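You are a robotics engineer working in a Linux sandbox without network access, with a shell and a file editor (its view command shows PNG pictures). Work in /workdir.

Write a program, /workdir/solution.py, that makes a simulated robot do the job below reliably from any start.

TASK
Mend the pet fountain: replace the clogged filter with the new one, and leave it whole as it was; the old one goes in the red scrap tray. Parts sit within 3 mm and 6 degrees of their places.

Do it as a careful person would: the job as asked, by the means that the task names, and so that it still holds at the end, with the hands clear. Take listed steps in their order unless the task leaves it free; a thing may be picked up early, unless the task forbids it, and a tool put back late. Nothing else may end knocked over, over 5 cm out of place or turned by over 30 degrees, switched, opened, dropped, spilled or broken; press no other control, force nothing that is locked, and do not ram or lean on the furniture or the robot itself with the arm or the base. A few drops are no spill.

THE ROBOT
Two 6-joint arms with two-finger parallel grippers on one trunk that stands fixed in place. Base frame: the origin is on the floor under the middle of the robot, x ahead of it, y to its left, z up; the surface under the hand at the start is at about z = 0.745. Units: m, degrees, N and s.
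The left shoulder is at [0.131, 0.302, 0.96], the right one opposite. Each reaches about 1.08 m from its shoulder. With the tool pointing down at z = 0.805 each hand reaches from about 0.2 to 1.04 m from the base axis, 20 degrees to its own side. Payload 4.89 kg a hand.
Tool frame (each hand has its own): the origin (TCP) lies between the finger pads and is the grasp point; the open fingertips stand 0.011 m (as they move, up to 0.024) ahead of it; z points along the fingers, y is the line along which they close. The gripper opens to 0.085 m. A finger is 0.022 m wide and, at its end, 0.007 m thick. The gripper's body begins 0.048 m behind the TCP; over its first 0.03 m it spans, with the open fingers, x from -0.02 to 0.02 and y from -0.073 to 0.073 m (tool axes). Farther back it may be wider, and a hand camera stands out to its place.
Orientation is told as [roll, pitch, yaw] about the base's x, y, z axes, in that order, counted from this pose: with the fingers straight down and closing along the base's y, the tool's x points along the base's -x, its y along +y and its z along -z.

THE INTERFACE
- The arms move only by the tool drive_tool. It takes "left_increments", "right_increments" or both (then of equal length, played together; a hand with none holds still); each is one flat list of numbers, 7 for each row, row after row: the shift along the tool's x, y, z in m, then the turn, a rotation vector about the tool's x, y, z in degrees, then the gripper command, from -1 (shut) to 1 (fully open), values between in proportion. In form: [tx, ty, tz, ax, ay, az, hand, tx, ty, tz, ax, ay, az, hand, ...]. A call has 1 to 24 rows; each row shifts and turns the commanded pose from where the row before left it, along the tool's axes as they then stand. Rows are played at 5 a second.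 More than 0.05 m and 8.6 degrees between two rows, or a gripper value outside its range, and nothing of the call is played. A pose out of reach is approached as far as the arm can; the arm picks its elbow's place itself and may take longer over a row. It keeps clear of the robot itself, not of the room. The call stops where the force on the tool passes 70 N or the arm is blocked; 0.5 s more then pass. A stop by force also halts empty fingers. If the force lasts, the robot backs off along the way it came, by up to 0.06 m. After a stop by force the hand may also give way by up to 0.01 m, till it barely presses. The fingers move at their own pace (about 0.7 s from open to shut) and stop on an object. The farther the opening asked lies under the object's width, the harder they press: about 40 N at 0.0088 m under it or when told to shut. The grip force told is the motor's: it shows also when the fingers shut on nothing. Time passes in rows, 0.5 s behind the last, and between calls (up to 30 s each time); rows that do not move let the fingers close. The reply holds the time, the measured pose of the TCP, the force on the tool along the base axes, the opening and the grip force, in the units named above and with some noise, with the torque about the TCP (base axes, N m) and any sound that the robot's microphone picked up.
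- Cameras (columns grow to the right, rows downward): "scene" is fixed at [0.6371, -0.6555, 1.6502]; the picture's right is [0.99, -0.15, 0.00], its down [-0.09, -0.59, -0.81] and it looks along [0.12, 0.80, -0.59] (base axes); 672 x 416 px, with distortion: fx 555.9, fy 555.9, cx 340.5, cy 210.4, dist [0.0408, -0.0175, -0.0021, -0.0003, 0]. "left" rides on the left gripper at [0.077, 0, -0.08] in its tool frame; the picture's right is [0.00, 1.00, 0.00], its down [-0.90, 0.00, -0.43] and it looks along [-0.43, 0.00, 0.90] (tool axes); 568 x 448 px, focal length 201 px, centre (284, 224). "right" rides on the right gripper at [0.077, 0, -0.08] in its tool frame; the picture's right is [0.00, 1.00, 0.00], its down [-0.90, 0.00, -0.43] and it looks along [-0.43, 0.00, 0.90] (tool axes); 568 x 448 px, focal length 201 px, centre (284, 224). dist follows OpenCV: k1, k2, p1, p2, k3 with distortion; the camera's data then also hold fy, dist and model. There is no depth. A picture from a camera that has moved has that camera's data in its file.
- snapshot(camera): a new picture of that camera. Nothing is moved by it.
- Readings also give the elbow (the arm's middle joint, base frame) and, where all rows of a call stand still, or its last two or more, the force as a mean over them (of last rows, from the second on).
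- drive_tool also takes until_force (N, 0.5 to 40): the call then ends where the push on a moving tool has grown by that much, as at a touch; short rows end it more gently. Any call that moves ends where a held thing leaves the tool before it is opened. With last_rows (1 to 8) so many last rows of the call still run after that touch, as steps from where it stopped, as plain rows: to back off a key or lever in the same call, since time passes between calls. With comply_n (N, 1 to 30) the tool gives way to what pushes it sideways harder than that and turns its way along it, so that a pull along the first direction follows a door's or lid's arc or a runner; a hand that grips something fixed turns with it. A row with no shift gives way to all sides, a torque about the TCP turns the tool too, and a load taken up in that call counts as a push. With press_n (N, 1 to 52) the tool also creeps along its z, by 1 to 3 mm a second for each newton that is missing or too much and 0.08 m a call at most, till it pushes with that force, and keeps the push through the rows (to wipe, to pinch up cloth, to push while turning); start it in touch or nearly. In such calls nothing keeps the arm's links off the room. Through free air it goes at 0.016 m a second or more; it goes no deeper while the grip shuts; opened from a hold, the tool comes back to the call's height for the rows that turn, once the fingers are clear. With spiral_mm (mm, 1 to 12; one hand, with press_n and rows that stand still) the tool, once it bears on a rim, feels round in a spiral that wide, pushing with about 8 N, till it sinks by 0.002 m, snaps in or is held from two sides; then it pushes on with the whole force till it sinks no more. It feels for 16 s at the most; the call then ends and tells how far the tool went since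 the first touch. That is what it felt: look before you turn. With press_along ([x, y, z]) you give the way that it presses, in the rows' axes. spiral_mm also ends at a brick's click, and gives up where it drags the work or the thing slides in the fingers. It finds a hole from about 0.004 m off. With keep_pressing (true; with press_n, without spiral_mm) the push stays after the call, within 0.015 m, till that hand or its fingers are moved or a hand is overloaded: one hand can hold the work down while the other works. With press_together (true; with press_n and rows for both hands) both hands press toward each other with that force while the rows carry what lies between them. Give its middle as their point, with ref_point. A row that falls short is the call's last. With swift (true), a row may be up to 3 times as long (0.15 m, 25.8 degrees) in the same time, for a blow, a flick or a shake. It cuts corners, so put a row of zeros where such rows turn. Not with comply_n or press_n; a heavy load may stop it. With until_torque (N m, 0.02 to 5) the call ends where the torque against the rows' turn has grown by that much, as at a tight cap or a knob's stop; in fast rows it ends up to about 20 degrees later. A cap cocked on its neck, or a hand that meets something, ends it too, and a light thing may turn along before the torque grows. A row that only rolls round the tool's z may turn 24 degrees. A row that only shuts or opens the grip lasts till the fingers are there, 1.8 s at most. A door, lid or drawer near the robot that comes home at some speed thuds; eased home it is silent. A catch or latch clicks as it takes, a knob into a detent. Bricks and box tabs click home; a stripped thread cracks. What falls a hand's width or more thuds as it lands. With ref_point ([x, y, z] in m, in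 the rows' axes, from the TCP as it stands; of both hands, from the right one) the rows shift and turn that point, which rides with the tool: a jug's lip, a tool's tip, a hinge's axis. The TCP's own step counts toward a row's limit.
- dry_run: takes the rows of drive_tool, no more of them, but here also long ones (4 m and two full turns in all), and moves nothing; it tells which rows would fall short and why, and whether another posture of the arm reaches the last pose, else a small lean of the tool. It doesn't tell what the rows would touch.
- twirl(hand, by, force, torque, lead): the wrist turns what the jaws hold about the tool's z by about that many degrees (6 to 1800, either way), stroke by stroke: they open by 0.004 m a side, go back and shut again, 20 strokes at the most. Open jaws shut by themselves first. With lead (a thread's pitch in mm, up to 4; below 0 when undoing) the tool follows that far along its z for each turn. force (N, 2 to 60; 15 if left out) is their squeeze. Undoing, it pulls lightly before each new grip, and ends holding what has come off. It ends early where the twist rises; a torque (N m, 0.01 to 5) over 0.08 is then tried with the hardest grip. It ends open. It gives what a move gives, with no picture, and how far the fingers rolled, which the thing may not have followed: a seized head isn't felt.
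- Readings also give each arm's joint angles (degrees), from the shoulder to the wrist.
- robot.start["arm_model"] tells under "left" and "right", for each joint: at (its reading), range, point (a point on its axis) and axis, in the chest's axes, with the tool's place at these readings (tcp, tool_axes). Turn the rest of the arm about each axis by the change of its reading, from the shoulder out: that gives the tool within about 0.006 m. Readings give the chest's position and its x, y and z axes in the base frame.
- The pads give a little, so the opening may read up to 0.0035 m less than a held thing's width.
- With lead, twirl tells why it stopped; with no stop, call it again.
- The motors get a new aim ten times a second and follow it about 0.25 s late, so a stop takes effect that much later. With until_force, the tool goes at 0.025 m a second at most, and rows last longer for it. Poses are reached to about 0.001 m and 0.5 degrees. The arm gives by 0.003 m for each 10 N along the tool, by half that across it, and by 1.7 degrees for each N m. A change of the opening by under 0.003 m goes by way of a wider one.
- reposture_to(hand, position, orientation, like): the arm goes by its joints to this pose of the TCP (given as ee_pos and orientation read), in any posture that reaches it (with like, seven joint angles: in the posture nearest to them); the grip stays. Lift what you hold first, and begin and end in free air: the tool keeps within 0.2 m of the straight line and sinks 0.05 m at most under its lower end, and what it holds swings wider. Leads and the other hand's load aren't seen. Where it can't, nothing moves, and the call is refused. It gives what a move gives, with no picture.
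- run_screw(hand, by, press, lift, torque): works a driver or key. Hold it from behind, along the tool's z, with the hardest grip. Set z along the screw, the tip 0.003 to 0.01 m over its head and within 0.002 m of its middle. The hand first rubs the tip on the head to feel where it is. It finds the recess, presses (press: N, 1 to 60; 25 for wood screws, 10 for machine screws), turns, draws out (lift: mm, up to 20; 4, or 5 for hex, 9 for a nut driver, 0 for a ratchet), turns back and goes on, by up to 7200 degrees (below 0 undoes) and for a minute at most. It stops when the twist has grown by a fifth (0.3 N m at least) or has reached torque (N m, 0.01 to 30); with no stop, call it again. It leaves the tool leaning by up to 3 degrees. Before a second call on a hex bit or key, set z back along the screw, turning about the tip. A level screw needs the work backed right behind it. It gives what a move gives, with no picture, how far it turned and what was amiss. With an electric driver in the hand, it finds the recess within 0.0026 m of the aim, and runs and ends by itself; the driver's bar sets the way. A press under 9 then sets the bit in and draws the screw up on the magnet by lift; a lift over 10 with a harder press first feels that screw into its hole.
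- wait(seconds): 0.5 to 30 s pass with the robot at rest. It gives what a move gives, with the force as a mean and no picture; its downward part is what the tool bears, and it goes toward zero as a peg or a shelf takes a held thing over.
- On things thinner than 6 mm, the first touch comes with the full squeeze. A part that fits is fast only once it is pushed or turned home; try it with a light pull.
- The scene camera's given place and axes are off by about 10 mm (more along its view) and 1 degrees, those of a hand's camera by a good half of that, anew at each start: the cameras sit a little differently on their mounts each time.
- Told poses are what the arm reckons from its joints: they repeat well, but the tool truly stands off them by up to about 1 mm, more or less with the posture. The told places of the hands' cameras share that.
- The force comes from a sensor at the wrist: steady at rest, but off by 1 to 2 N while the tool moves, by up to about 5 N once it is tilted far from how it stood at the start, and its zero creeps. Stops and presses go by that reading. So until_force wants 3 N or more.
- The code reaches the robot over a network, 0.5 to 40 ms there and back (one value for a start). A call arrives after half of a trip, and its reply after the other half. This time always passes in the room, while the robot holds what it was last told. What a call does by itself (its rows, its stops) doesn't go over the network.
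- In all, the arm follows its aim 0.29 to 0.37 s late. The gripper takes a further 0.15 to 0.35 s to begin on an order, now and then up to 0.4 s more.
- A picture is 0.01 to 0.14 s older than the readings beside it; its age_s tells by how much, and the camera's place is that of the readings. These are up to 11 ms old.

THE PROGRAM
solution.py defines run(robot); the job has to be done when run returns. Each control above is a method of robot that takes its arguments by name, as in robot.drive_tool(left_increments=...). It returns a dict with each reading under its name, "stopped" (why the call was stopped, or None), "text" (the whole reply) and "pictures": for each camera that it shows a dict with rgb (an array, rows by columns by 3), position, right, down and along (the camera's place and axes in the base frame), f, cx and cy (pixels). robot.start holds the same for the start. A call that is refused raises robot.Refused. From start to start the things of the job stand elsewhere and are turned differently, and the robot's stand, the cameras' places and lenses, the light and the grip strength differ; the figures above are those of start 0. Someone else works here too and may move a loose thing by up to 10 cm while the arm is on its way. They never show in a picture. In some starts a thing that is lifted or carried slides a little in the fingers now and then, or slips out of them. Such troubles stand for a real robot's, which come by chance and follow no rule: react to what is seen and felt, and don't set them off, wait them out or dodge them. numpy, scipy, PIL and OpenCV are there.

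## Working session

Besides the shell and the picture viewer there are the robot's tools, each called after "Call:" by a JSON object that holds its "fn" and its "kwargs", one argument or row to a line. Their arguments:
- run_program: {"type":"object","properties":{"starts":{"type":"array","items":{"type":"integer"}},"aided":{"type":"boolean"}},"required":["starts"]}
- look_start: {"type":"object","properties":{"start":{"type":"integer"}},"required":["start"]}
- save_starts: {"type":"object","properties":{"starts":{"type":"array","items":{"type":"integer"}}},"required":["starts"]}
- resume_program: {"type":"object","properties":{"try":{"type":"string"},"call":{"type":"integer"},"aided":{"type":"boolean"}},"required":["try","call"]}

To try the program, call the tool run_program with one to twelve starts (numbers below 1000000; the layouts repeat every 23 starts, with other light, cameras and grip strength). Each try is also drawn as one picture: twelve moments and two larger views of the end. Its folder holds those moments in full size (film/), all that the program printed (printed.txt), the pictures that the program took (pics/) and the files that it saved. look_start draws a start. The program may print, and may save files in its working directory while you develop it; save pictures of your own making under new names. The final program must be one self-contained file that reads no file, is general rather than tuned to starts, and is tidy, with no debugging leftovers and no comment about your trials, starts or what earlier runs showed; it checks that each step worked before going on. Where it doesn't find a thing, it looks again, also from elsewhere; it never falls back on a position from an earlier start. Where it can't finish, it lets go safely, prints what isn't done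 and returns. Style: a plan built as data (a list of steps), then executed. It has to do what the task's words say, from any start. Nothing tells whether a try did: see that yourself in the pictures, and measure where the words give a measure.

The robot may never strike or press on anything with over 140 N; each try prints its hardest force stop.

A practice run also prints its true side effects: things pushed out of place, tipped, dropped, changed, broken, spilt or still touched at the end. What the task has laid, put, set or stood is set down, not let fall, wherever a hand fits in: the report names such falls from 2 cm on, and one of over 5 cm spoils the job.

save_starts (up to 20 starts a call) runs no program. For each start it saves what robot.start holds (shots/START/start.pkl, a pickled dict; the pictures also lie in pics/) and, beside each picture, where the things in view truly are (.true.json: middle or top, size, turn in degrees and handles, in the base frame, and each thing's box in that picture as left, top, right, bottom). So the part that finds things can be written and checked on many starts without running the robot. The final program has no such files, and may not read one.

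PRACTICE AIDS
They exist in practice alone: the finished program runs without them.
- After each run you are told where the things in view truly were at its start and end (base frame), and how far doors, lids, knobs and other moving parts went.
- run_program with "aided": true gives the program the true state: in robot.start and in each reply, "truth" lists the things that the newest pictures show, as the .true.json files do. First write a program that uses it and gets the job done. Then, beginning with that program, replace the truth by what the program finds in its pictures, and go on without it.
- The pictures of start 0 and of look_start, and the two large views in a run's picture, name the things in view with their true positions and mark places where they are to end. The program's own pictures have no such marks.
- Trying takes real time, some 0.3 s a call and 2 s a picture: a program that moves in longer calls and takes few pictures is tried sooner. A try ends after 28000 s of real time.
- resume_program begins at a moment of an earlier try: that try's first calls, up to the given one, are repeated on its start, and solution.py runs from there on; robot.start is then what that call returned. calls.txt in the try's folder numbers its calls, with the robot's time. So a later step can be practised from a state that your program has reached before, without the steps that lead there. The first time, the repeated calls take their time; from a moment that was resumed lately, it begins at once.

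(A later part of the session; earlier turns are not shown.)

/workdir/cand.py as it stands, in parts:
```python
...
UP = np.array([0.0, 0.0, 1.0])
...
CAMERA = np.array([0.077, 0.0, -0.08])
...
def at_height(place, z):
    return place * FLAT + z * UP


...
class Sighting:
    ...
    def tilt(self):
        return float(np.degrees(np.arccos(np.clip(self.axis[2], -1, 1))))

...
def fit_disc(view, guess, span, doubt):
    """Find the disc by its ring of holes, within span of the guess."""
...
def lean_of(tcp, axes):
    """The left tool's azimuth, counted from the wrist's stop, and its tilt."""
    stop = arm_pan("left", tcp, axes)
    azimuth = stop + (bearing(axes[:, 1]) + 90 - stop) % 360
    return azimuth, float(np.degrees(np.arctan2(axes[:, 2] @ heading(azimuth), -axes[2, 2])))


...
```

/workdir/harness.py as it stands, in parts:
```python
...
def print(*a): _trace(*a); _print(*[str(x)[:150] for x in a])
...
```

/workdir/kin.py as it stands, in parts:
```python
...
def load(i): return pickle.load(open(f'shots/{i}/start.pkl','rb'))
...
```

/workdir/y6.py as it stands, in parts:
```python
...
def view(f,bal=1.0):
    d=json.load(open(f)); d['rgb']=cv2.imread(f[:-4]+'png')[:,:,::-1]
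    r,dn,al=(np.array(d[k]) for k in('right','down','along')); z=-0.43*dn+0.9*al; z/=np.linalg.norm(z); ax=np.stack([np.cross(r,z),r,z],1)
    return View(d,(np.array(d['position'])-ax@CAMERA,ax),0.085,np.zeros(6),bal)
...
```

View /workdir/ends042.png

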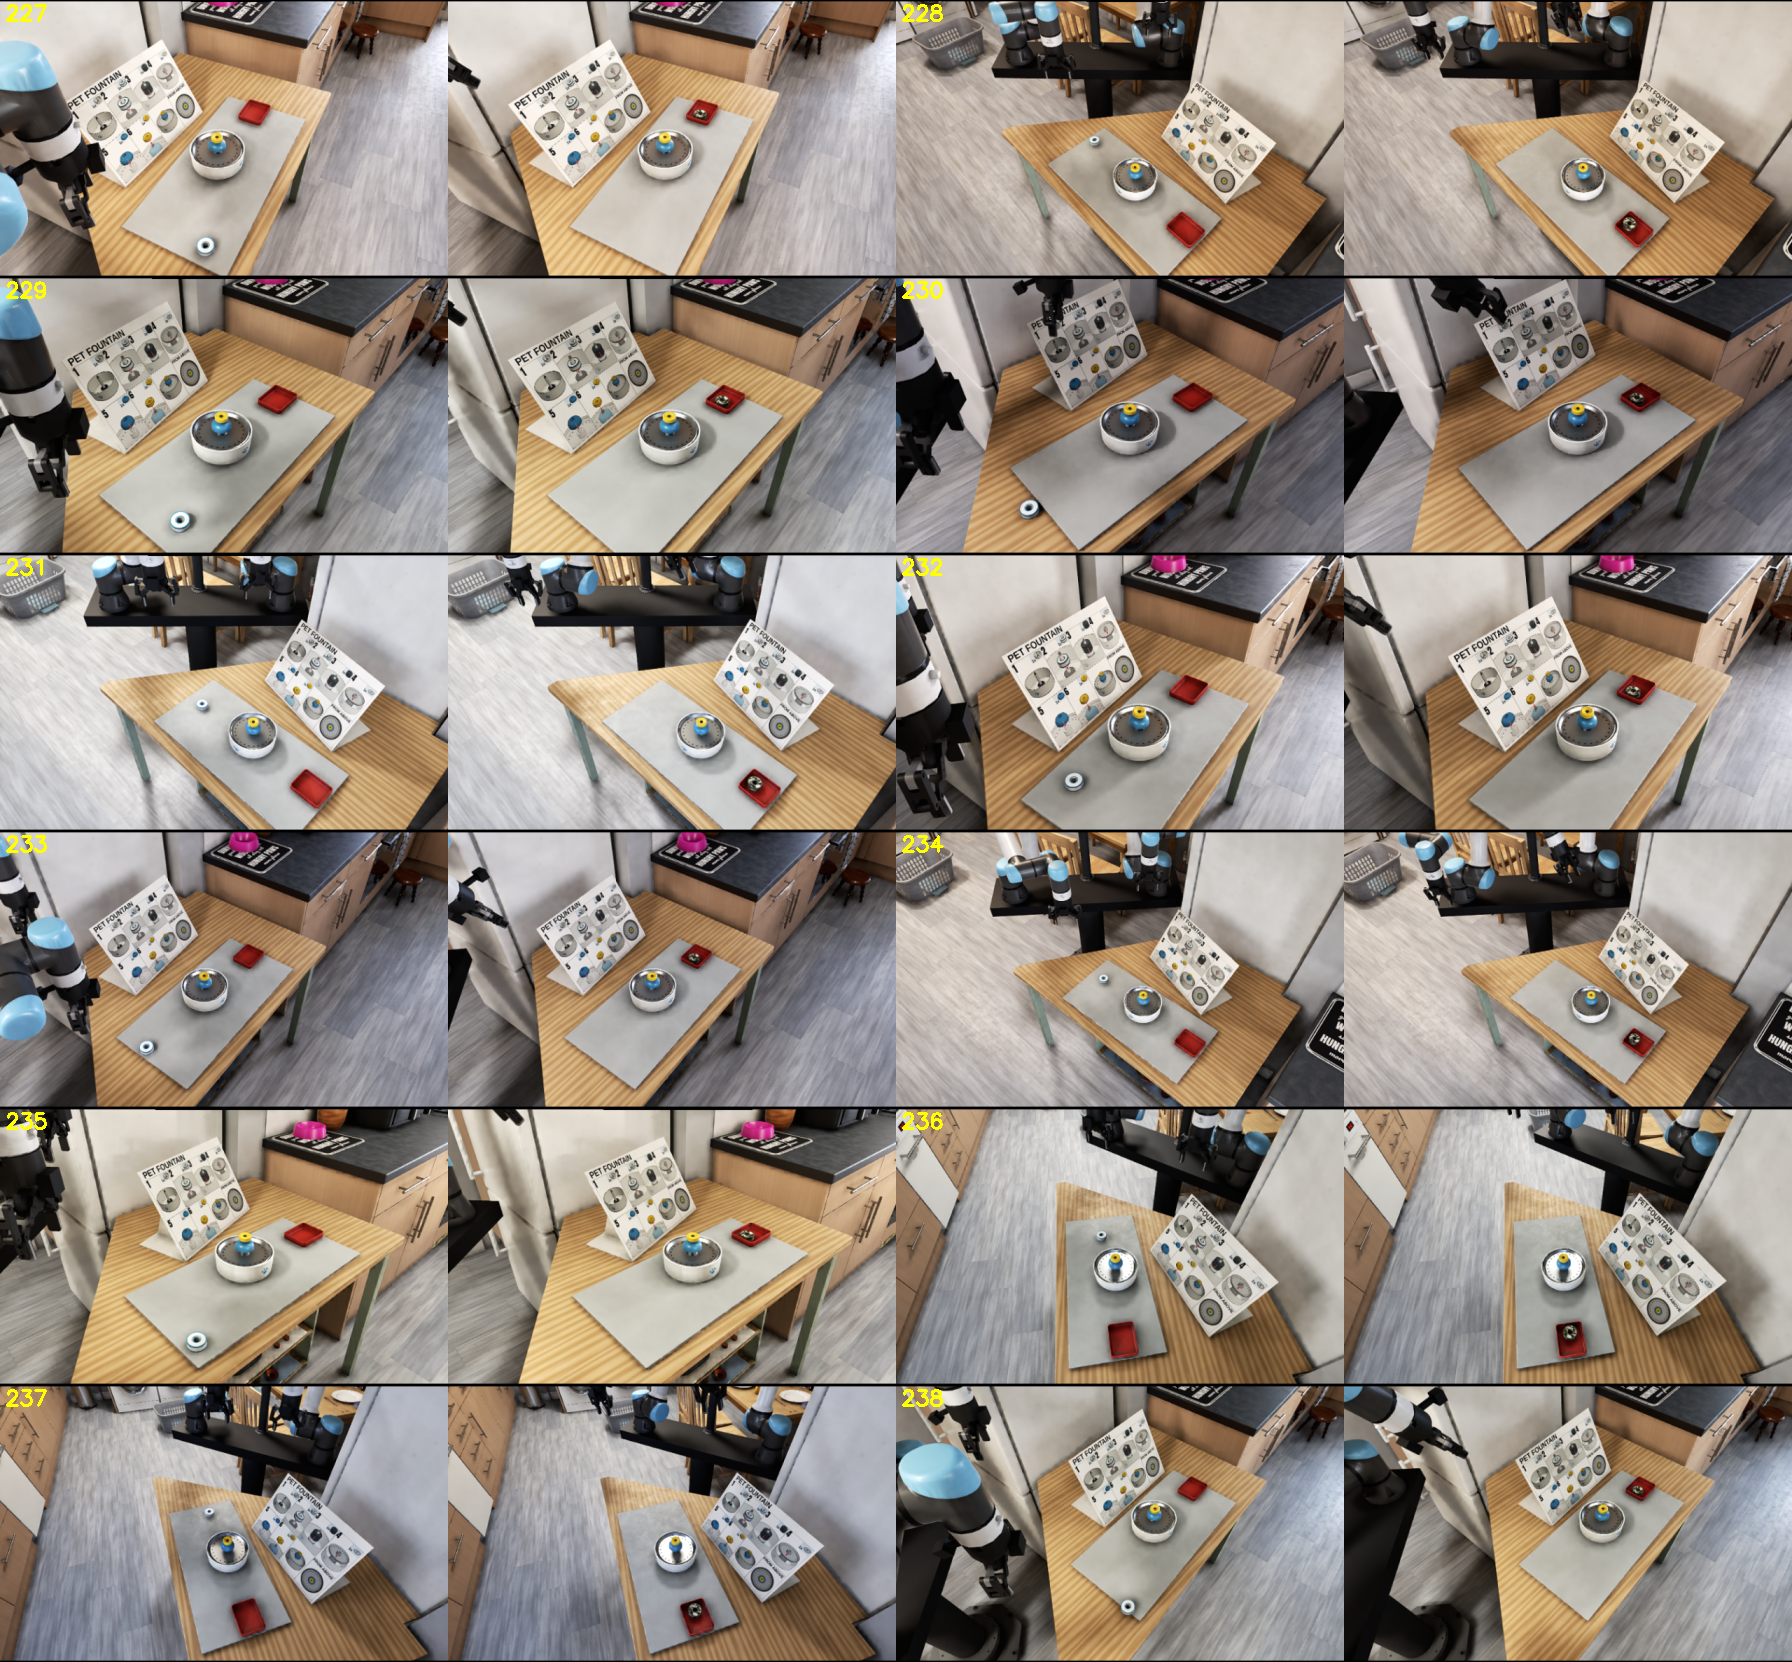

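```bash
cd /workdir && cat > y13.py <<'EOF'
from y6 import *
for r in sys.argv[1:]:
    print(r)
    for f in sorted(glob.glob('runs/'+r+'/pics/*_left.json')):
        d=json.load(open(f)); rr,dn,al=(np.array(d[k]) for k in('right','down','along')); z=-0.43*dn+0.9*al; z/=np.linalg.norm(z); ax=np.stack([np.cross(rr,z),rr,z],1)
        tcp=np.array(d['position'])-ax@CAMERA; az,tl=lean_of(tcp,ax)
        if tcp[2]<0.86: print('  ',f[-13:-10],tcp.round(3),'az %.1f tilt %.0f'%(az,tl))
EOF
python y13.py 042_start233 042_start236 042_start231; grep -n "def sight" -A32 src/c_parts.py; grep -n "def fit_disc" -A25 src/c_parts.py
```

```text
042_start233
   077 [0.881 0.23  0.852] az 25.2 tilt 30
   097 [0.879 0.23  0.836] az 22.2 tilt 30
   113 [0.881 0.23  0.854] az 22.2 tilt 30
   115 [0.88  0.23  0.808] az 22.2 tilt 30
   122 [1.067 0.397 0.825] az 27.4 tilt 30
   127 [1.045 0.387 0.848] az 27.4 tilt 30
   134 [0.664 0.022 0.829] az 1.7 tilt 30
   136 [0.664 0.022 0.783] az 1.7 tilt 30
   154 [0.821 0.026 0.822] az 7.7 tilt 30
   165 [0.536 0.235 0.858] az 49.1 tilt 30
   171 [0.822 0.027 0.835] az 7.9 tilt 30
   174 [0.822 0.026 0.79 ] az 7.9 tilt 30
   197 [0.536 0.234 0.822] az 49.1 tilt 30
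   205 [0.603 0.26  0.822] az 84.2 tilt 30
   207 [0.605 0.261 0.778] az 84.2 tilt 30
   222 [0.878 0.23  0.836] az 22.2 tilt 32
   232 [0.666 0.123 0.825] az 18.0 tilt 30
   234 [0.665 0.122 0.78 ] az 18.0 tilt 30
   251 [0.729 0.199 0.828] az 52.3 tilt 30
   253 [0.728 0.199 0.783] az 51.8 tilt 30
042_start236
   079 [0.881 0.234 0.851] az 25.4 tilt 30
   091 [0.879 0.068 0.86 ] az 11.9 tilt 30
   099 [0.879 0.233 0.836] az 22.1 tilt 30
   112 [0.56  0.227 0.858] az 59.4 tilt 30
   120 [0.88  0.233 0.85 ] az 22.3 tilt 30
   122 [0.88  0.233 0.806] az 22.2 tilt 30
   138 [0.879 0.234 0.854] az 22.3 tilt 30
   141 [0.879 0.233 0.808] az 22.3 tilt 30
   147 [1.066 0.398 0.827] az 27.8 tilt 31
   152 [1.044 0.386 0.85 ] az 27.8 tilt 31
   158 [0.761 0.064 0.828] az 8.3 tilt 30
   161 [0.762 0.063 0.783] az 8.3 tilt 30
   177 [0.665 0.095 0.836] az 7.3 tilt 30
   180 [0.665 0.095 0.792] az 7.3 tilt 30
   199 [0.561 0.228 0.823] az 59.5 tilt 30
   201 [0.561 0.227 0.778] az 59.5 tilt 30
   213 [0.88  0.232 0.841] az 22.3 tilt 30
   223 [0.878 0.068 0.826] az 11.9 tilt 30
   225 [0.879 0.069 0.781] az 11.9 tilt 30
   242 [0.741 0.159 0.828] az 17.2 tilt 30
   244 [0.741 0.159 0.784] az 17.2 tilt 30
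   255 [0.714 0.142 0.849] az 34.3 tilt 25
   266 [0.617 0.129 0.798] az 14.2 tilt 35
   270 [0.767 0.051 0.821] az 14.2 tilt 10
   276 [0.739 0.159 0.828] az 17.3 tilt 30
   278 [0.739 0.159 0.783] az 17.3 tilt 30
042_start231
   077 [0.881 0.233 0.852] az 25.1 tilt 30
   097 [0.88  0.232 0.837] az 22.2 tilt 30
   109 [0.88  0.232 0.838] az 22.3 tilt 30
   126 [0.88  0.234 0.855] az 22.1 tilt 30
   128 [0.881 0.234 0.81 ] az 22.1 tilt 30
   135 [1.067 0.399 0.827] az 27.4 tilt 30
   139 [1.044 0.387 0.85 ] az 27.4 tilt 30
   146 [0.715 0.044 0.827] az 5.5 tilt 30
   148 [0.714 0.045 0.782] az 5.5 tilt 30
   167 [0.869 0.017 0.821] az 8.7 tilt 30
   185 [0.881 0.232 0.836] az 22.2 tilt 30
   194 [0.658 0.13  0.826] az 18.8 tilt 30
   196 [0.658 0.13  0.78 ] az 18.5 tilt 30
   212 [0.728 0.201 0.828] az 41.5 tilt 30
   214 [0.728 0.2   0.784] az 41.5 tilt 30
210:def sight(view, part, guess, span, doubt):
211-    """The part standing within span of the guess, or None."""
212-    if part is DISC:
213-        sightings = [fit_disc(view, guess, span, doubt)]
214-    else:
215-        places = [guess] + likely_places(view, part, guess, span, 2 if span < 0.05 else 6)
216-        sightings = [fit_circles([view], part, place, doubt, 0.005) for place in places]
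217-        sightings = [s for s in sightings if s.quality > 0 and looks_like(view, s.place, part)]
218-    sightings = [s for s in sightings if s.quality > ENOUGH.get(part, 0.6)]
219-    return max(sightings, key=lambda s: s.quality, default=None)
220-
221-
222-# ---------------------------------------------------------------- finding parts that have fallen
223-
224-def across(axis):
225-    """Unit vectors all round an axis."""
226-    first = np.cross(axis, UP if abs(axis[2]) < 0.9 else heading(0))
227-    first /= np.linalg.norm(first)
228-    return SPOKES[::2, :2] @ np.array([first, np.cross(axis, first)])
229-
230-
231-def unit(vectors):
232-    return vectors / np.maximum(np.linalg.norm(vectors, axis=-1, keepdims=True), 1e-9)
233-
234-
235-def contour(view, part, middle, axis):
236-    """Points on a part's outline, or on the visible rims of a filter, and the spokes across that line."""
237-    round_ = across(axis)
238-    if part in FILTERS:
239-        ends, radial = np.repeat([[1], [-1]], len(round_), 0) * axis, np.vstack([round_, round_])
240-        points = middle + 0.0223 * radial + 0.008 * ends
241-        facing = np.maximum(*[(way * unit(view.eye - points)).sum(1) for way in (ends, radial)]) > 0.1
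242-        points, along = points[facing], np.cross(axis, radial[facing])
130:def fit_disc(view, guess, span, doubt):
131-    """Find the disc by its ring of holes, within span of the guess."""
132-    dots, starts, step = dark_dots(view), [], 0.002
133-    if len(dots) < 8:
134-        return Sighting(guess, 0.0)
135-    for z in guess[2] + 0.005 * np.arange(-round(2 * doubt / 0.005), round(2 * doubt / 0.005) + 1):
136-        spots = view.onto(dots, z + HOLE_HEIGHT)
137-        spots = spots[apart(spots, guess) < span + HOLE_RING + 0.005]
138-        middles = square(at_height(guess, z), span, step)
139-        cells = ((spots[:, None] - HOLE_RING * heading(np.arange(0, 360, 1.0)) - middles[0, 0]) / step)
140-        cells = cells[..., :2].round().astype(int).reshape(-1, 2)
141-        inside = ((cells >= 0) & (cells < len(middles))).all(1)
142-        phases = np.tile(np.exp(1j * np.radians(HOLE_COUNT * np.arange(0, 360, 1.0))), len(spots))
143-        votes = np.zeros(middles.shape[:2], complex)
144-        np.add.at(votes, (cells[inside, 1], cells[inside, 0]), phases[inside])
145-        votes = cv2.blur(votes.real, (2, 2)) + 1j * cv2.blur(votes.imag, (2, 2))
146-        top = np.unravel_index(np.abs(votes).argmax(), votes.shape)
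147-        turn = np.degrees(np.angle(votes[top])) / HOLE_COUNT
148-        starts.append((abs(votes[top]), np.r_[middles[top] - FLAT * step / 2, turn, 0, 0]))
149-    best = Sighting(guess, 0.0)
150-    for _, pose in sorted(starts, key=lambda start: -start[0])[:3]:
151-        for slack in (0.005, 0.004, 0.003, 0.002):
152-            found, pixels, _ = match_holes(view, dots, pose, slack)
153-            if found.sum() < 7:
154-                break
155-            pose = least_squares(
```

```bash
cd /workdir && cat harness.py; cat src/c_parts.py | sed -n 60,175p
```

```text
# ======== development harness
import pickle as _pk, sys as _sys, traceback as _tb
_F=[]
_print=print
def _trace(*a): _F.append(' '.join(str(x) for x in a))
def print(*a): _trace(*a); _print(*[str(x)[:150] for x in a])
class _Spy:
    def __init__(s, robot):
        s._r=robot; s.start=robot.start; s.Refused=robot.Refused; s.log=[]; s.last=robot.start; s.n=0; s.truth={}
        s._keep('start',{},robot.start,'start')
    def _tag(s):
        f=_sys._getframe(2); out=[]
        while f and f.f_code.co_name not in('run','_real_run'):
            n=f.f_code.co_name
            if n not in('carry_out','play','go','look','<listcomp>','<genexpr>'):
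                p=f.f_locals.get('part'); out.append(n+('(%s)'%p.name.split()[0] if hasattr(p,'name') else ''))
            f=f.f_back
        return '/'.join(out[::-1])
    def _keep(s,what,k,r,tag):
        d={a:b for a,b in r.items() if a!='pictures'}
        d['pictures']={c:{a:b for a,b in p.items() if a!='rgb'} for c,p in r.get('pictures',{}).items()}
        for t in r.get('truth',[]): s.truth[t['name']]=t
        e=dict(n=s.n,tag=tag,reply=d,what=what,args=k)
        if what=='snapshot':
            c=k['camera']; e['cam']=c
            if c!='scene': e.update(pose=(np.array(s.last[c+'_ee_pos']),posture(*s.last[c+'_orientation'])),width=s.last[c+'_width'])
        elif 'clock' in r and what!='start':
            s.last=r; a='right' if 'right_increments' in k else 'left'; e['side']=a
            extra=['!'+l[:170] for l in r['text'].split('\n') if not l.startswith(('left_','right_','chest','clock','hardest','left joints','right joints','truth','stopped'))]
            _trace('%3d %5.1f'%(s.n,r['clock']),a[0],tag,r[a+'_ee_pos'],'F',r[a+'_force'],'w',r[a+'_width'],r[a+'_finger_force'],{x:y for x,y in k.items() if 'incr' not in x} or '',(r['stopped'] or '')[:70],*extra)
        s.log.append(e); s.n+=1
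    def __getattr__(s,name):
        def call(**k):
            tag=s._tag(); r=getattr(s._r,name)(**k); s._keep(name,k,r,tag); return r
        return call
def _watch(name):
    f=globals()[name]
    def g(*a,**k):
        r=f(*a,**k)
        if name=='sight': _trace('      sight',a[1].name,np.round(a[2],3),a[3],'->',r and (r.place.round(4),round(r.quality,2),round(r.tilt(),1),round(float((r.turn+7.5)%15-7.5),1)))
        else: _trace('     ',name,'->',r)
        return r
    globals()[name]=g
for _n in ('sight','find_board','find_leaflet','find_tray','find_fountain'):
    if _n in globals(): _watch(_n)
_real_run=run
def run(robot):
    np.set_printoptions(suppress=True,precision=4,linewidth=200)
    spy=_Spy(robot)
    try: _real_run(spy)
    except Exception: _trace(_tb.format_exc()); _print(_tb.format_exc()[-500:])
    finally:
        _pk.dump(spy.log,open('log.pkl','wb')); open('trace.txt','w').write('\n'.join(_F)+'\n')
            row[:, 3 + index] = 1
            rows.append(row)
            misfits.append(misfit)
            trusts.append(trust)
            grains.append(np.full(len(points), grain))
        owner = np.concatenate([np.full(len(row), i // len(part.circles)) for i, row in enumerate(rows)])
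        row, misfit, trust, grain = map(np.concatenate, (rows, misfits, trusts, grains))
        stiffness = 1 / np.array([0.01, 0.01, doubt] + [0.0002] * len(pairs)) ** 2
        drawn = np.r_[0, 0, guess[2] - foot[2], np.zeros(len(pairs))]
        change = robust_change(row, misfit, trust, grain, width, stiffness, drawn)
        foot = foot + change[:3]
        if foot[2] + part.height > min(view.eye[2] for view in views) - 0.04:
            return Sighting(foot, 0.0)
        good = (np.abs(misfit - row @ change) < np.maximum(0.0006, 0.8 * grain)) * ramp(trust, 0.1, 0.5)
        quality = min(good[owner == i].mean() for i in range(len(views)))
    return Sighting(foot, float(quality))


def face(view, foot, part):
    """Colours from the part's top, between its hole and its rim."""
    radii = np.linspace(0.55, 0.8, 4) * part.radius
    points = foot + part.height * UP * (0.7 if part is DOME else 1) + SPOKES[:, None] * radii[:, None]
    return view.sample(view.rgb, points)[view.sees(points)]


def looks_like(view, foot, part):
    """Whether the top of what stands there has the part's colour and texture."""
    if part is BOWL:
        return True
    colours = face(view, foot, part)
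    if len(colours) < 60:
        return False
    if part is SPOUT or part is DOME:
        return part.colour(colours).mean() > 0.65
    light = colours.mean(1)
    mottled = np.median(np.abs(np.diff(light))) / (light.mean() + 10)
    cool = np.median(coolness(colours))
    if part is OLD_FILTER:
        return mottled > 0.09 and cool < -0.07
    return mottled < 0.09 and (0.02 < cool < 0.22 if part is CAGE else abs(cool) < 0.16)


def dark_dots(view):
    """The pixels of all small round dark spots."""
    light = cv2.GaussianBlur(np.log(view.rgb.mean(2) + 20), (0, 0), 1.3)
    xx, yy, xy = (cv2.Sobel(light, -1, a, b) for a, b in ((2, 0), (0, 2), (1, 1)))
    mean, split = (xx + yy) / 2, np.hypot((xx - yy) / 2, xy)
    round_ = mean - split
    peaks = (round_ == cv2.dilate(round_, np.ones((5, 5)))) & (round_ > 0.012) & (split < 0.6 * mean)
    y, x = np.nonzero(peaks & (view.free > 0))
    shifts = [(a - b) / (2 * np.minimum(a - 2 * mean[y, x] + b, -1e-9))
              for a, b in ((mean[y, x - 1], mean[y, x + 1]), (mean[y - 1, x], mean[y + 1, x]))]
    return np.stack([x, y], 1) + np.clip(np.stack(shifts, 1), -1, 1)


def disc_holes(pose):
    """The holes of a disc with this place, turn, and tilt as a rotation vector."""
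    ring = HOLE_RING * heading(pose[3] + np.arange(HOLE_COUNT) * 360 / HOLE_COUNT) + HOLE_HEIGHT * UP
    return pose[:3] + Rotation.from_rotvec([pose[4], pose[5], 0]).apply(ring)


def match_holes(view, dots, pose, slack):
    """Which holes have a dot within the slack, those dots, and how many holes are in sight."""
    holes = disc_holes(pose)
    gaps = np.linalg.norm(view.pixel(holes)[:, None] - dots, axis=2)
    seen = view.sees(holes[None])[0]
    found = seen & (gaps.min(1) * view.grain(pose[:3]) < slack)
    return found, dots[gaps.argmin(1)[found]], int(seen.sum())


def fit_disc(view, guess, span, doubt):
    """Find the disc by its ring of holes, within span of the guess."""
    dots, starts, step = dark_dots(view), [], 0.002
    if len(dots) < 8:
        return Sighting(guess, 0.0)
    for z in guess[2] + 0.005 * np.arange(-round(2 * doubt / 0.005), round(2 * doubt / 0.005) + 1):
        spots = view.onto(dots, z + HOLE_HEIGHT)
        spots = spots[apart(spots, guess) < span + HOLE_RING + 0.005]
        middles = square(at_height(guess, z), span, step)
        cells = ((spots[:, None] - HOLE_RING * heading(np.arange(0, 360, 1.0)) - middles[0, 0]) / step)
        cells = cells[..., :2].round().astype(int).reshape(-1, 2)
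        inside = ((cells >= 0) & (cells < len(middles))).all(1)
        phases = np.tile(np.exp(1j * np.radians(HOLE_COUNT * np.arange(0, 360, 1.0))), len(spots))
        votes = np.zeros(middles.shape[:2], complex)
        np.add.at(votes, (cells[inside, 1], cells[inside, 0]), phases[inside])
        votes = cv2.blur(votes.real, (2, 2)) + 1j * cv2.blur(votes.imag, (2, 2))
        top = np.unravel_index(np.abs(votes).argmax(), votes.shape)
        turn = np.degrees(np.angle(votes[top])) / HOLE_COUNT
        starts.append((abs(votes[top]), np.r_[middles[top] - FLAT * step / 2, turn, 0, 0]))
    best = Sighting(guess, 0.0)
    for _, pose in sorted(starts, key=lambda start: -start[0])[:3]:
        for slack in (0.005, 0.004, 0.003, 0.002):
            found, pixels, _ = match_holes(view, dots, pose, slack)
            if found.sum() < 7:
                break
            pose = least_squares(
                lambda p: np.r_[(view.pixel(disc_holes(p)[found]) - pixels).ravel(), 3 * p[4:]],
                pose, loss="soft_l1", f_scale=0.4, x_scale=[1e-3, 1e-3, 1e-3, 1, 0.01, 0.01]).x
        else:
            found, _, in_sight = match_holes(view, dots, pose, 0.0012)
            quality = found.sum() / max(in_sight, 10)
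            if quality > best.quality:
                best = Sighting(pose[:3], quality, turned([*pose[4:], 0])[:, 2], pose[3])
    return best


def likely_places(view, part, guess, span, count, standing=True):
    """The places within span of the guess where the picture is most like the part."""
    step = 0.001 if span < 0.05 else 0.002
    level = {DOME: 0.3, CAGE: 0.8}.get(part, 1.0) * part.height
    points = square(guess + level * UP, span + part.radius + 0.012, step)
    rgb, seen = view.sample(view.rgb, points, cv2.INTER_LINEAR), view.sees(points).astype(np.float32)
    around = np.linalg.norm(square(np.zeros(3), part.radius + 0.012, step), axis=-1)

    def mean(image, low, high):
        band = ((around >= low) & (around <= high)).astype(np.float32)
```

```bash
cd /workdir && cat > y14.py <<'EOF'
from y6 import *
r=sys.argv[1]; lo,hi=int(sys.argv[2]),int(sys.argv[3])
for f in sorted(glob.glob('runs/'+r+'/pics/*_left.json')):
    k=int(f[-13:-10])
    if not lo<=k<=hi: continue
    d=json.load(open(f)); rr,dn,al=(np.array(d[k]) for k in('right','down','along')); z=-0.43*dn+0.9*al; z/=np.linalg.norm(z); ax=np.stack([np.cross(rr,z),rr,z],1)
    tcp=np.array(d['position'])-ax@CAMERA; az,tl=lean_of(tcp,ax); v=view(f)
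    out=[]
    for g in (tcp-0.012*UP,at_height(tcp,0.745),at_height(tcp,0.779),np.array([0.884,0.233,0.804])):
        s=fit_disc(v,g,0.03,0.008)
        if s.quality>0.45: out.append((s.place.round(3).tolist(),round(s.quality,2),round(s.tilt(),1),round(float((s.turn+7.5)%15-7.5),1)))
    print('  ',k,tcp.round(3),'az %.1f'%az,out[:1])
EOF
python y14.py 042_start236 60 225
```

```text
   60 [0.879 0.232 0.879] az 28.6 [([0.887, 0.235, 0.795], np.float64(0.79), 0.4, -0.1)]
   65 [0.742 0.16  0.903] az 17.2 [([0.887, 0.235, 0.795], np.float64(1.0), 0.4, -0.2)]
   71 [0.742 0.159 0.863] az 17.2 [([0.887, 0.235, 0.796], np.float64(0.92), 0.4, -0.3)]
   75 [0.881 0.234 0.96 ] az 25.4 [([0.887, 0.236, 0.795], np.float64(1.0), 0.5, -0.2)]
   77 [0.88  0.234 0.896] az 25.5 [([0.887, 0.236, 0.795], np.float64(0.96), 0.5, -0.2)]
   79 [0.881 0.234 0.851] az 25.4 [([0.886, 0.236, 0.795], np.float64(1.0), 0.2, -0.3)]
   84 [0.879 0.07  0.901] az 11.9 [([0.887, 0.235, 0.794], np.float64(1.0), 0.3, -0.2)]
   91 [0.879 0.068 0.86 ] az 11.9 [([0.887, 0.235, 0.794], np.float64(0.96), 0.3, -0.2)]
   94 [0.879 0.233 0.946] az 22.1 [([0.887, 0.235, 0.795], np.float64(0.75), 0.4, -0.2)]
   96 [0.879 0.233 0.88 ] az 22.1 [([0.887, 0.235, 0.795], np.float64(0.75), 0.7, -0.2)]
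   99 [0.879 0.233 0.836] az 22.1 [([0.856, 0.244, 0.827], np.float64(0.5), 2.0, 3.7)]
   106 [0.56  0.228 0.941] az 59.4 []
   112 [0.56  0.227 0.858] az 59.4 [([0.566, 0.234, 0.736], np.float64(0.79), 0.5, 2.7)]
   118 [0.879 0.234 0.916] az 22.3 [([0.874, 0.211, 0.89], np.float64(0.47), 2.7, 4.2)]
   120 [0.88  0.233 0.85 ] az 22.3 [([0.878, 0.22, 0.752], np.float64(0.48), 7.7, -1.9)]
   122 [0.88  0.233 0.806] az 22.2 [([0.855, 0.256, 0.802], np.float64(0.57), 6.6, -3.3)]
   127 [0.666 0.096 0.91 ] az 7.2 []
   133 [0.665 0.095 0.871] az 7.2 []
   136 [0.878 0.234 0.919] az 22.3 []
   138 [0.879 0.234 0.854] az 22.3 []
   141 [0.879 0.233 0.808] az 22.3 [([0.879, 0.212, 0.82], np.float64(0.58), 4.8, -7.0)]
   145 [0.958 0.304 0.902] az 27.8 []
   147 [1.066 0.398 0.827] az 27.8 []
   152 [1.044 0.386 0.85 ] az 27.8 []
   156 [0.762 0.063 0.893] az 8.3 []
   158 [0.761 0.064 0.828] az 8.3 []
   161 [0.762 0.063 0.783] az 8.3 []
   165 [0.88  0.233 0.902] az 22.0 [([0.863, 0.207, 0.884], np.float64(0.75), 5.4, 2.4)]
   171 [0.879 0.233 0.89 ] az 22.3 [([0.895, 0.234, 0.793], np.float64(0.46), 8.9, 6.1)]
   175 [0.666 0.095 0.902] az 7.4 []
   177 [0.665 0.095 0.836] az 7.3 []
   180 [0.665 0.095 0.792] az 7.3 []
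   184 [0.88  0.234 0.912] az 22.1 [([0.856, 0.243, 0.902], np.float64(0.58), 10.9, 6.7)]
   190 [0.881 0.233 0.886] az 22.0 []
   196 [0.561 0.227 0.888] az 59.5 [([0.566, 0.234, 0.736], np.float64(0.79), 0.6, 2.7)]
   199 [0.561 0.228 0.823] az 59.5 [([0.566, 0.234, 0.736], np.float64(0.75), 0.3, 2.8)]
   201 [0.561 0.227 0.778] az 59.5 [([0.565, 0.234, 0.736], np.float64(0.84), 0.4, 2.8)]
   208 [0.761 0.185 0.941] az 22.3 []
   210 [0.878 0.232 0.946] az 22.3 []
   213 [0.88  0.232 0.841] az 22.3 [([0.887, 0.236, 0.795], np.float64(0.8), 0.2, 7.3)]
   217 [0.879 0.233 0.921] az 14.9 [([0.887, 0.235, 0.795], np.float64(0.75), 0.2, -0.0)]
   221 [0.878 0.068 0.891] az 11.9 [([0.887, 0.235, 0.794], np.float64(1.0), 0.3, -0.0)]
   223 [0.878 0.068 0.826] az 11.9 [([0.887, 0.235, 0.794], np.float64(1.0), 0.1, 0.0)]
   225 [0.879 0.069 0.781] az 11.9 [([0.852, 0.081, 0.796], np.float64(0.6), 4.6, 5.2)]
```

```bash
cd /workdir && python y14.py 042_start233 90 228; python y14.py 042_start231 90 190
```

```text
   92 [0.88  0.231 0.946] az 22.2 [([0.863, 0.247, 0.949], np.float64(0.5), 3.4, -3.8)]
   94 [0.88  0.23  0.881] az 22.1 [([0.882, 0.227, 0.795], np.float64(0.75), 0.5, 0.4)]
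   97 [0.879 0.23  0.836] az 22.2 [([0.864, 0.245, 0.839], np.float64(0.55), 3.7, -0.7)]
   101 [0.82  0.026 0.94 ] az 7.8 [([0.836, 0.033, 0.939], np.float64(0.5), 4.4, -1.0)]
   107 [0.819 0.027 0.9  ] az 7.8 [([0.82, 0.007, 0.894], np.float64(0.62), 3.7, -1.3)]
   111 [0.881 0.231 0.919] az 22.2 [([0.85, 0.244, 0.916], np.float64(0.5), 1.8, -0.5)]
   113 [0.881 0.23  0.854] az 22.2 [([0.895, 0.226, 0.795], np.float64(0.45), 4.9, -2.6)]
   115 [0.88  0.23  0.808] az 22.2 [([0.904, 0.228, 0.812], np.float64(0.47), 2.8, -1.6)]
   120 [0.96  0.302 0.901] az 27.5 []
   122 [1.067 0.397 0.825] az 27.4 [([1.082, 0.426, 0.817], np.float64(0.45), 3.7, 5.9)]
   127 [1.045 0.387 0.848] az 27.4 [([1.029, 0.412, 0.836], np.float64(0.5), 1.4, 4.4)]
   132 [0.666 0.022 0.894] az 1.7 []
   134 [0.664 0.022 0.829] az 1.7 []
   136 [0.664 0.022 0.783] az 1.7 [([0.666, 0.049, 0.755], np.float64(0.53), 5.5, 5.0)]
   141 [0.881 0.231 0.903] az 22.0 []
   147 [0.88  0.231 0.891] az 22.0 []
   150 [0.821 0.025 0.931] az 8.3 [([0.821, 0.022, 0.78], np.float64(0.79), 0.7, 0.6)]
   152 [0.82  0.026 0.867] az 8.2 [([0.821, 0.023, 0.781], np.float64(0.79), 0.5, 0.6)]
   154 [0.821 0.026 0.822] az 7.7 [([0.81, -0.001, 0.818], np.float64(0.5), 1.2, 1.1)]
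   159 [0.537 0.233 0.943] az 49.2 []
   165 [0.536 0.235 0.858] az 49.1 [([0.539, 0.245, 0.861], np.float64(0.6), 2.8, 1.2)]
   169 [0.821 0.026 0.901] az 7.9 []
   171 [0.822 0.027 0.835] az 7.9 [([0.864, 0.231, 0.806], np.float64(0.64), 3.4, -4.0)]
   174 [0.822 0.026 0.79 ] az 7.9 [([0.804, 0.028, 0.798], np.float64(0.8), 11.9, -7.4)]
   178 [0.882 0.23  0.911] az 22.2 []
   180 [0.883 0.231 0.91 ] az 22.1 []
   182 [0.881 0.232 0.911] az 22.1 [([0.85, 0.247, 0.897], np.float64(0.5), 4.4, -3.5)]
   188 [0.882 0.232 0.885] az 22.1 [([0.864, 0.213, 0.857], np.float64(0.64), 9.2, -1.3)]
   194 [0.537 0.234 0.887] az 49.1 [([0.54, 0.231, 0.737], np.float64(0.83), 0.9, -3.5)]
   197 [0.536 0.234 0.822] az 49.1 [([0.562, 0.248, 0.821], np.float64(0.52), 2.4, 1.5)]
   199 [0.537 0.233 0.888] az 49.0 []
   203 [0.604 0.261 0.887] az 84.3 [([0.594, 0.275, 0.881], np.float64(0.58), 5.2, -7.3)]
   205 [0.603 0.26  0.822] az 84.2 [([0.612, 0.283, 0.824], np.float64(0.48), 1.5, 3.0)]
   207 [0.605 0.261 0.778] az 84.2 [([0.606, 0.274, 0.764], np.float64(0.47), 4.1, -2.2)]
   214 [0.761 0.181 0.942] az 22.1 [([0.77, 0.188, 0.93], np.float64(0.61), 2.4, -0.5)]
   216 [0.881 0.232 0.942] az 22.1 [([0.872, 0.259, 0.936], np.float64(0.53), 3.2, 6.5)]
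   222 [0.878 0.23  0.836] az 22.2 [([0.883, 0.227, 0.795], np.float64(0.74), 0.5, -6.2)]
   226 [0.879 0.23  0.916] az 28.7 [([0.867, 0.238, 0.919], np.float64(0.64), 2.7, 5.9)]
   92 [0.879 0.231 0.948] az 21.9 [([0.884, 0.228, 0.802], np.float64(0.83), 0.8, -0.1)]
   94 [0.88  0.232 0.882] az 21.9 [([0.884, 0.229, 0.801], np.float64(0.78), 0.3, -0.1)]
   97 [0.88  0.232 0.837] az 22.2 [([0.884, 0.23, 0.8], np.float64(0.89), 0.7, -0.3)]
   103 [0.833 0.213 1.005] az 22.2 [([0.884, 0.227, 0.802], np.float64(1.0), 0.6, 5.5)]
   105 [0.88  0.232 0.947] az 22.3 [([0.884, 0.228, 0.802], np.float64(0.79), 0.6, 5.5)]
   107 [0.88  0.232 0.882] az 22.3 [([0.882, 0.226, 0.856], np.float64(0.56), 4.5, 0.8)]
   109 [0.88  0.232 0.838] az 22.3 [([0.884, 0.229, 0.8], np.float64(0.89), 0.2, 5.2)]
   114 [0.867 0.017 0.943] az 8.7 [([0.87, 0.013, 0.912], np.float64(0.61), 4.6, 6.8)]
   120 [0.869 0.017 0.903] az 8.7 [([0.872, 0.012, 0.787], np.float64(0.79), 0.7, 7.3)]
   123 [0.88  0.233 0.921] az 22.1 [([0.852, 0.239, 0.931], np.float64(0.54), 25.1, -6.1)]
   126 [0.88  0.234 0.855] az 22.1 []
   128 [0.881 0.234 0.81 ] az 22.1 [([0.889, 0.262, 0.794], np.float64(0.5), 2.2, -2.1)]
   133 [0.96  0.303 0.903] az 27.4 []
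   135 [1.067 0.399 0.827] az 27.4 []
   139 [1.044 0.387 0.85 ] az 27.4 []
   144 [0.715 0.044 0.892] az 5.5 []
   146 [0.715 0.044 0.827] az 5.5 []
   148 [0.714 0.045 0.782] az 5.5 []
   153 [0.881 0.232 0.901] az 22.0 []
   159 [0.88  0.233 0.888] az 22.0 [([0.849, 0.255, 0.879], np.float64(0.54), 8.6, -1.1)]
   162 [0.869 0.017 0.93 ] az 9.2 [([0.872, 0.012, 0.787], np.float64(0.79), 0.3, 7.3)]
   164 [0.869 0.017 0.867] az 8.7 [([0.872, 0.013, 0.787], np.float64(0.86), 0.5, 7.3)]
   167 [0.869 0.017 0.821] az 8.7 [([0.871, 0.015, 0.796], np.float64(0.53), 5.2, 6.5)]
   171 [0.553 0.25  0.941] az 51.1 [([0.558, 0.249, 0.91], np.float64(0.67), 5.1, 4.6)]
   179 [0.761 0.184 0.943] az 22.2 []
   181 [0.88  0.232 0.941] az 22.2 []
   185 [0.881 0.232 0.836] az 22.2 [([0.885, 0.228, 0.803], np.float64(0.63), 3.0, 6.6)]
   189 [0.88  0.233 0.915] az 16.4 [([0.851, 0.25, 0.913], np.float64(0.5), 3.2, -3.6)]
```

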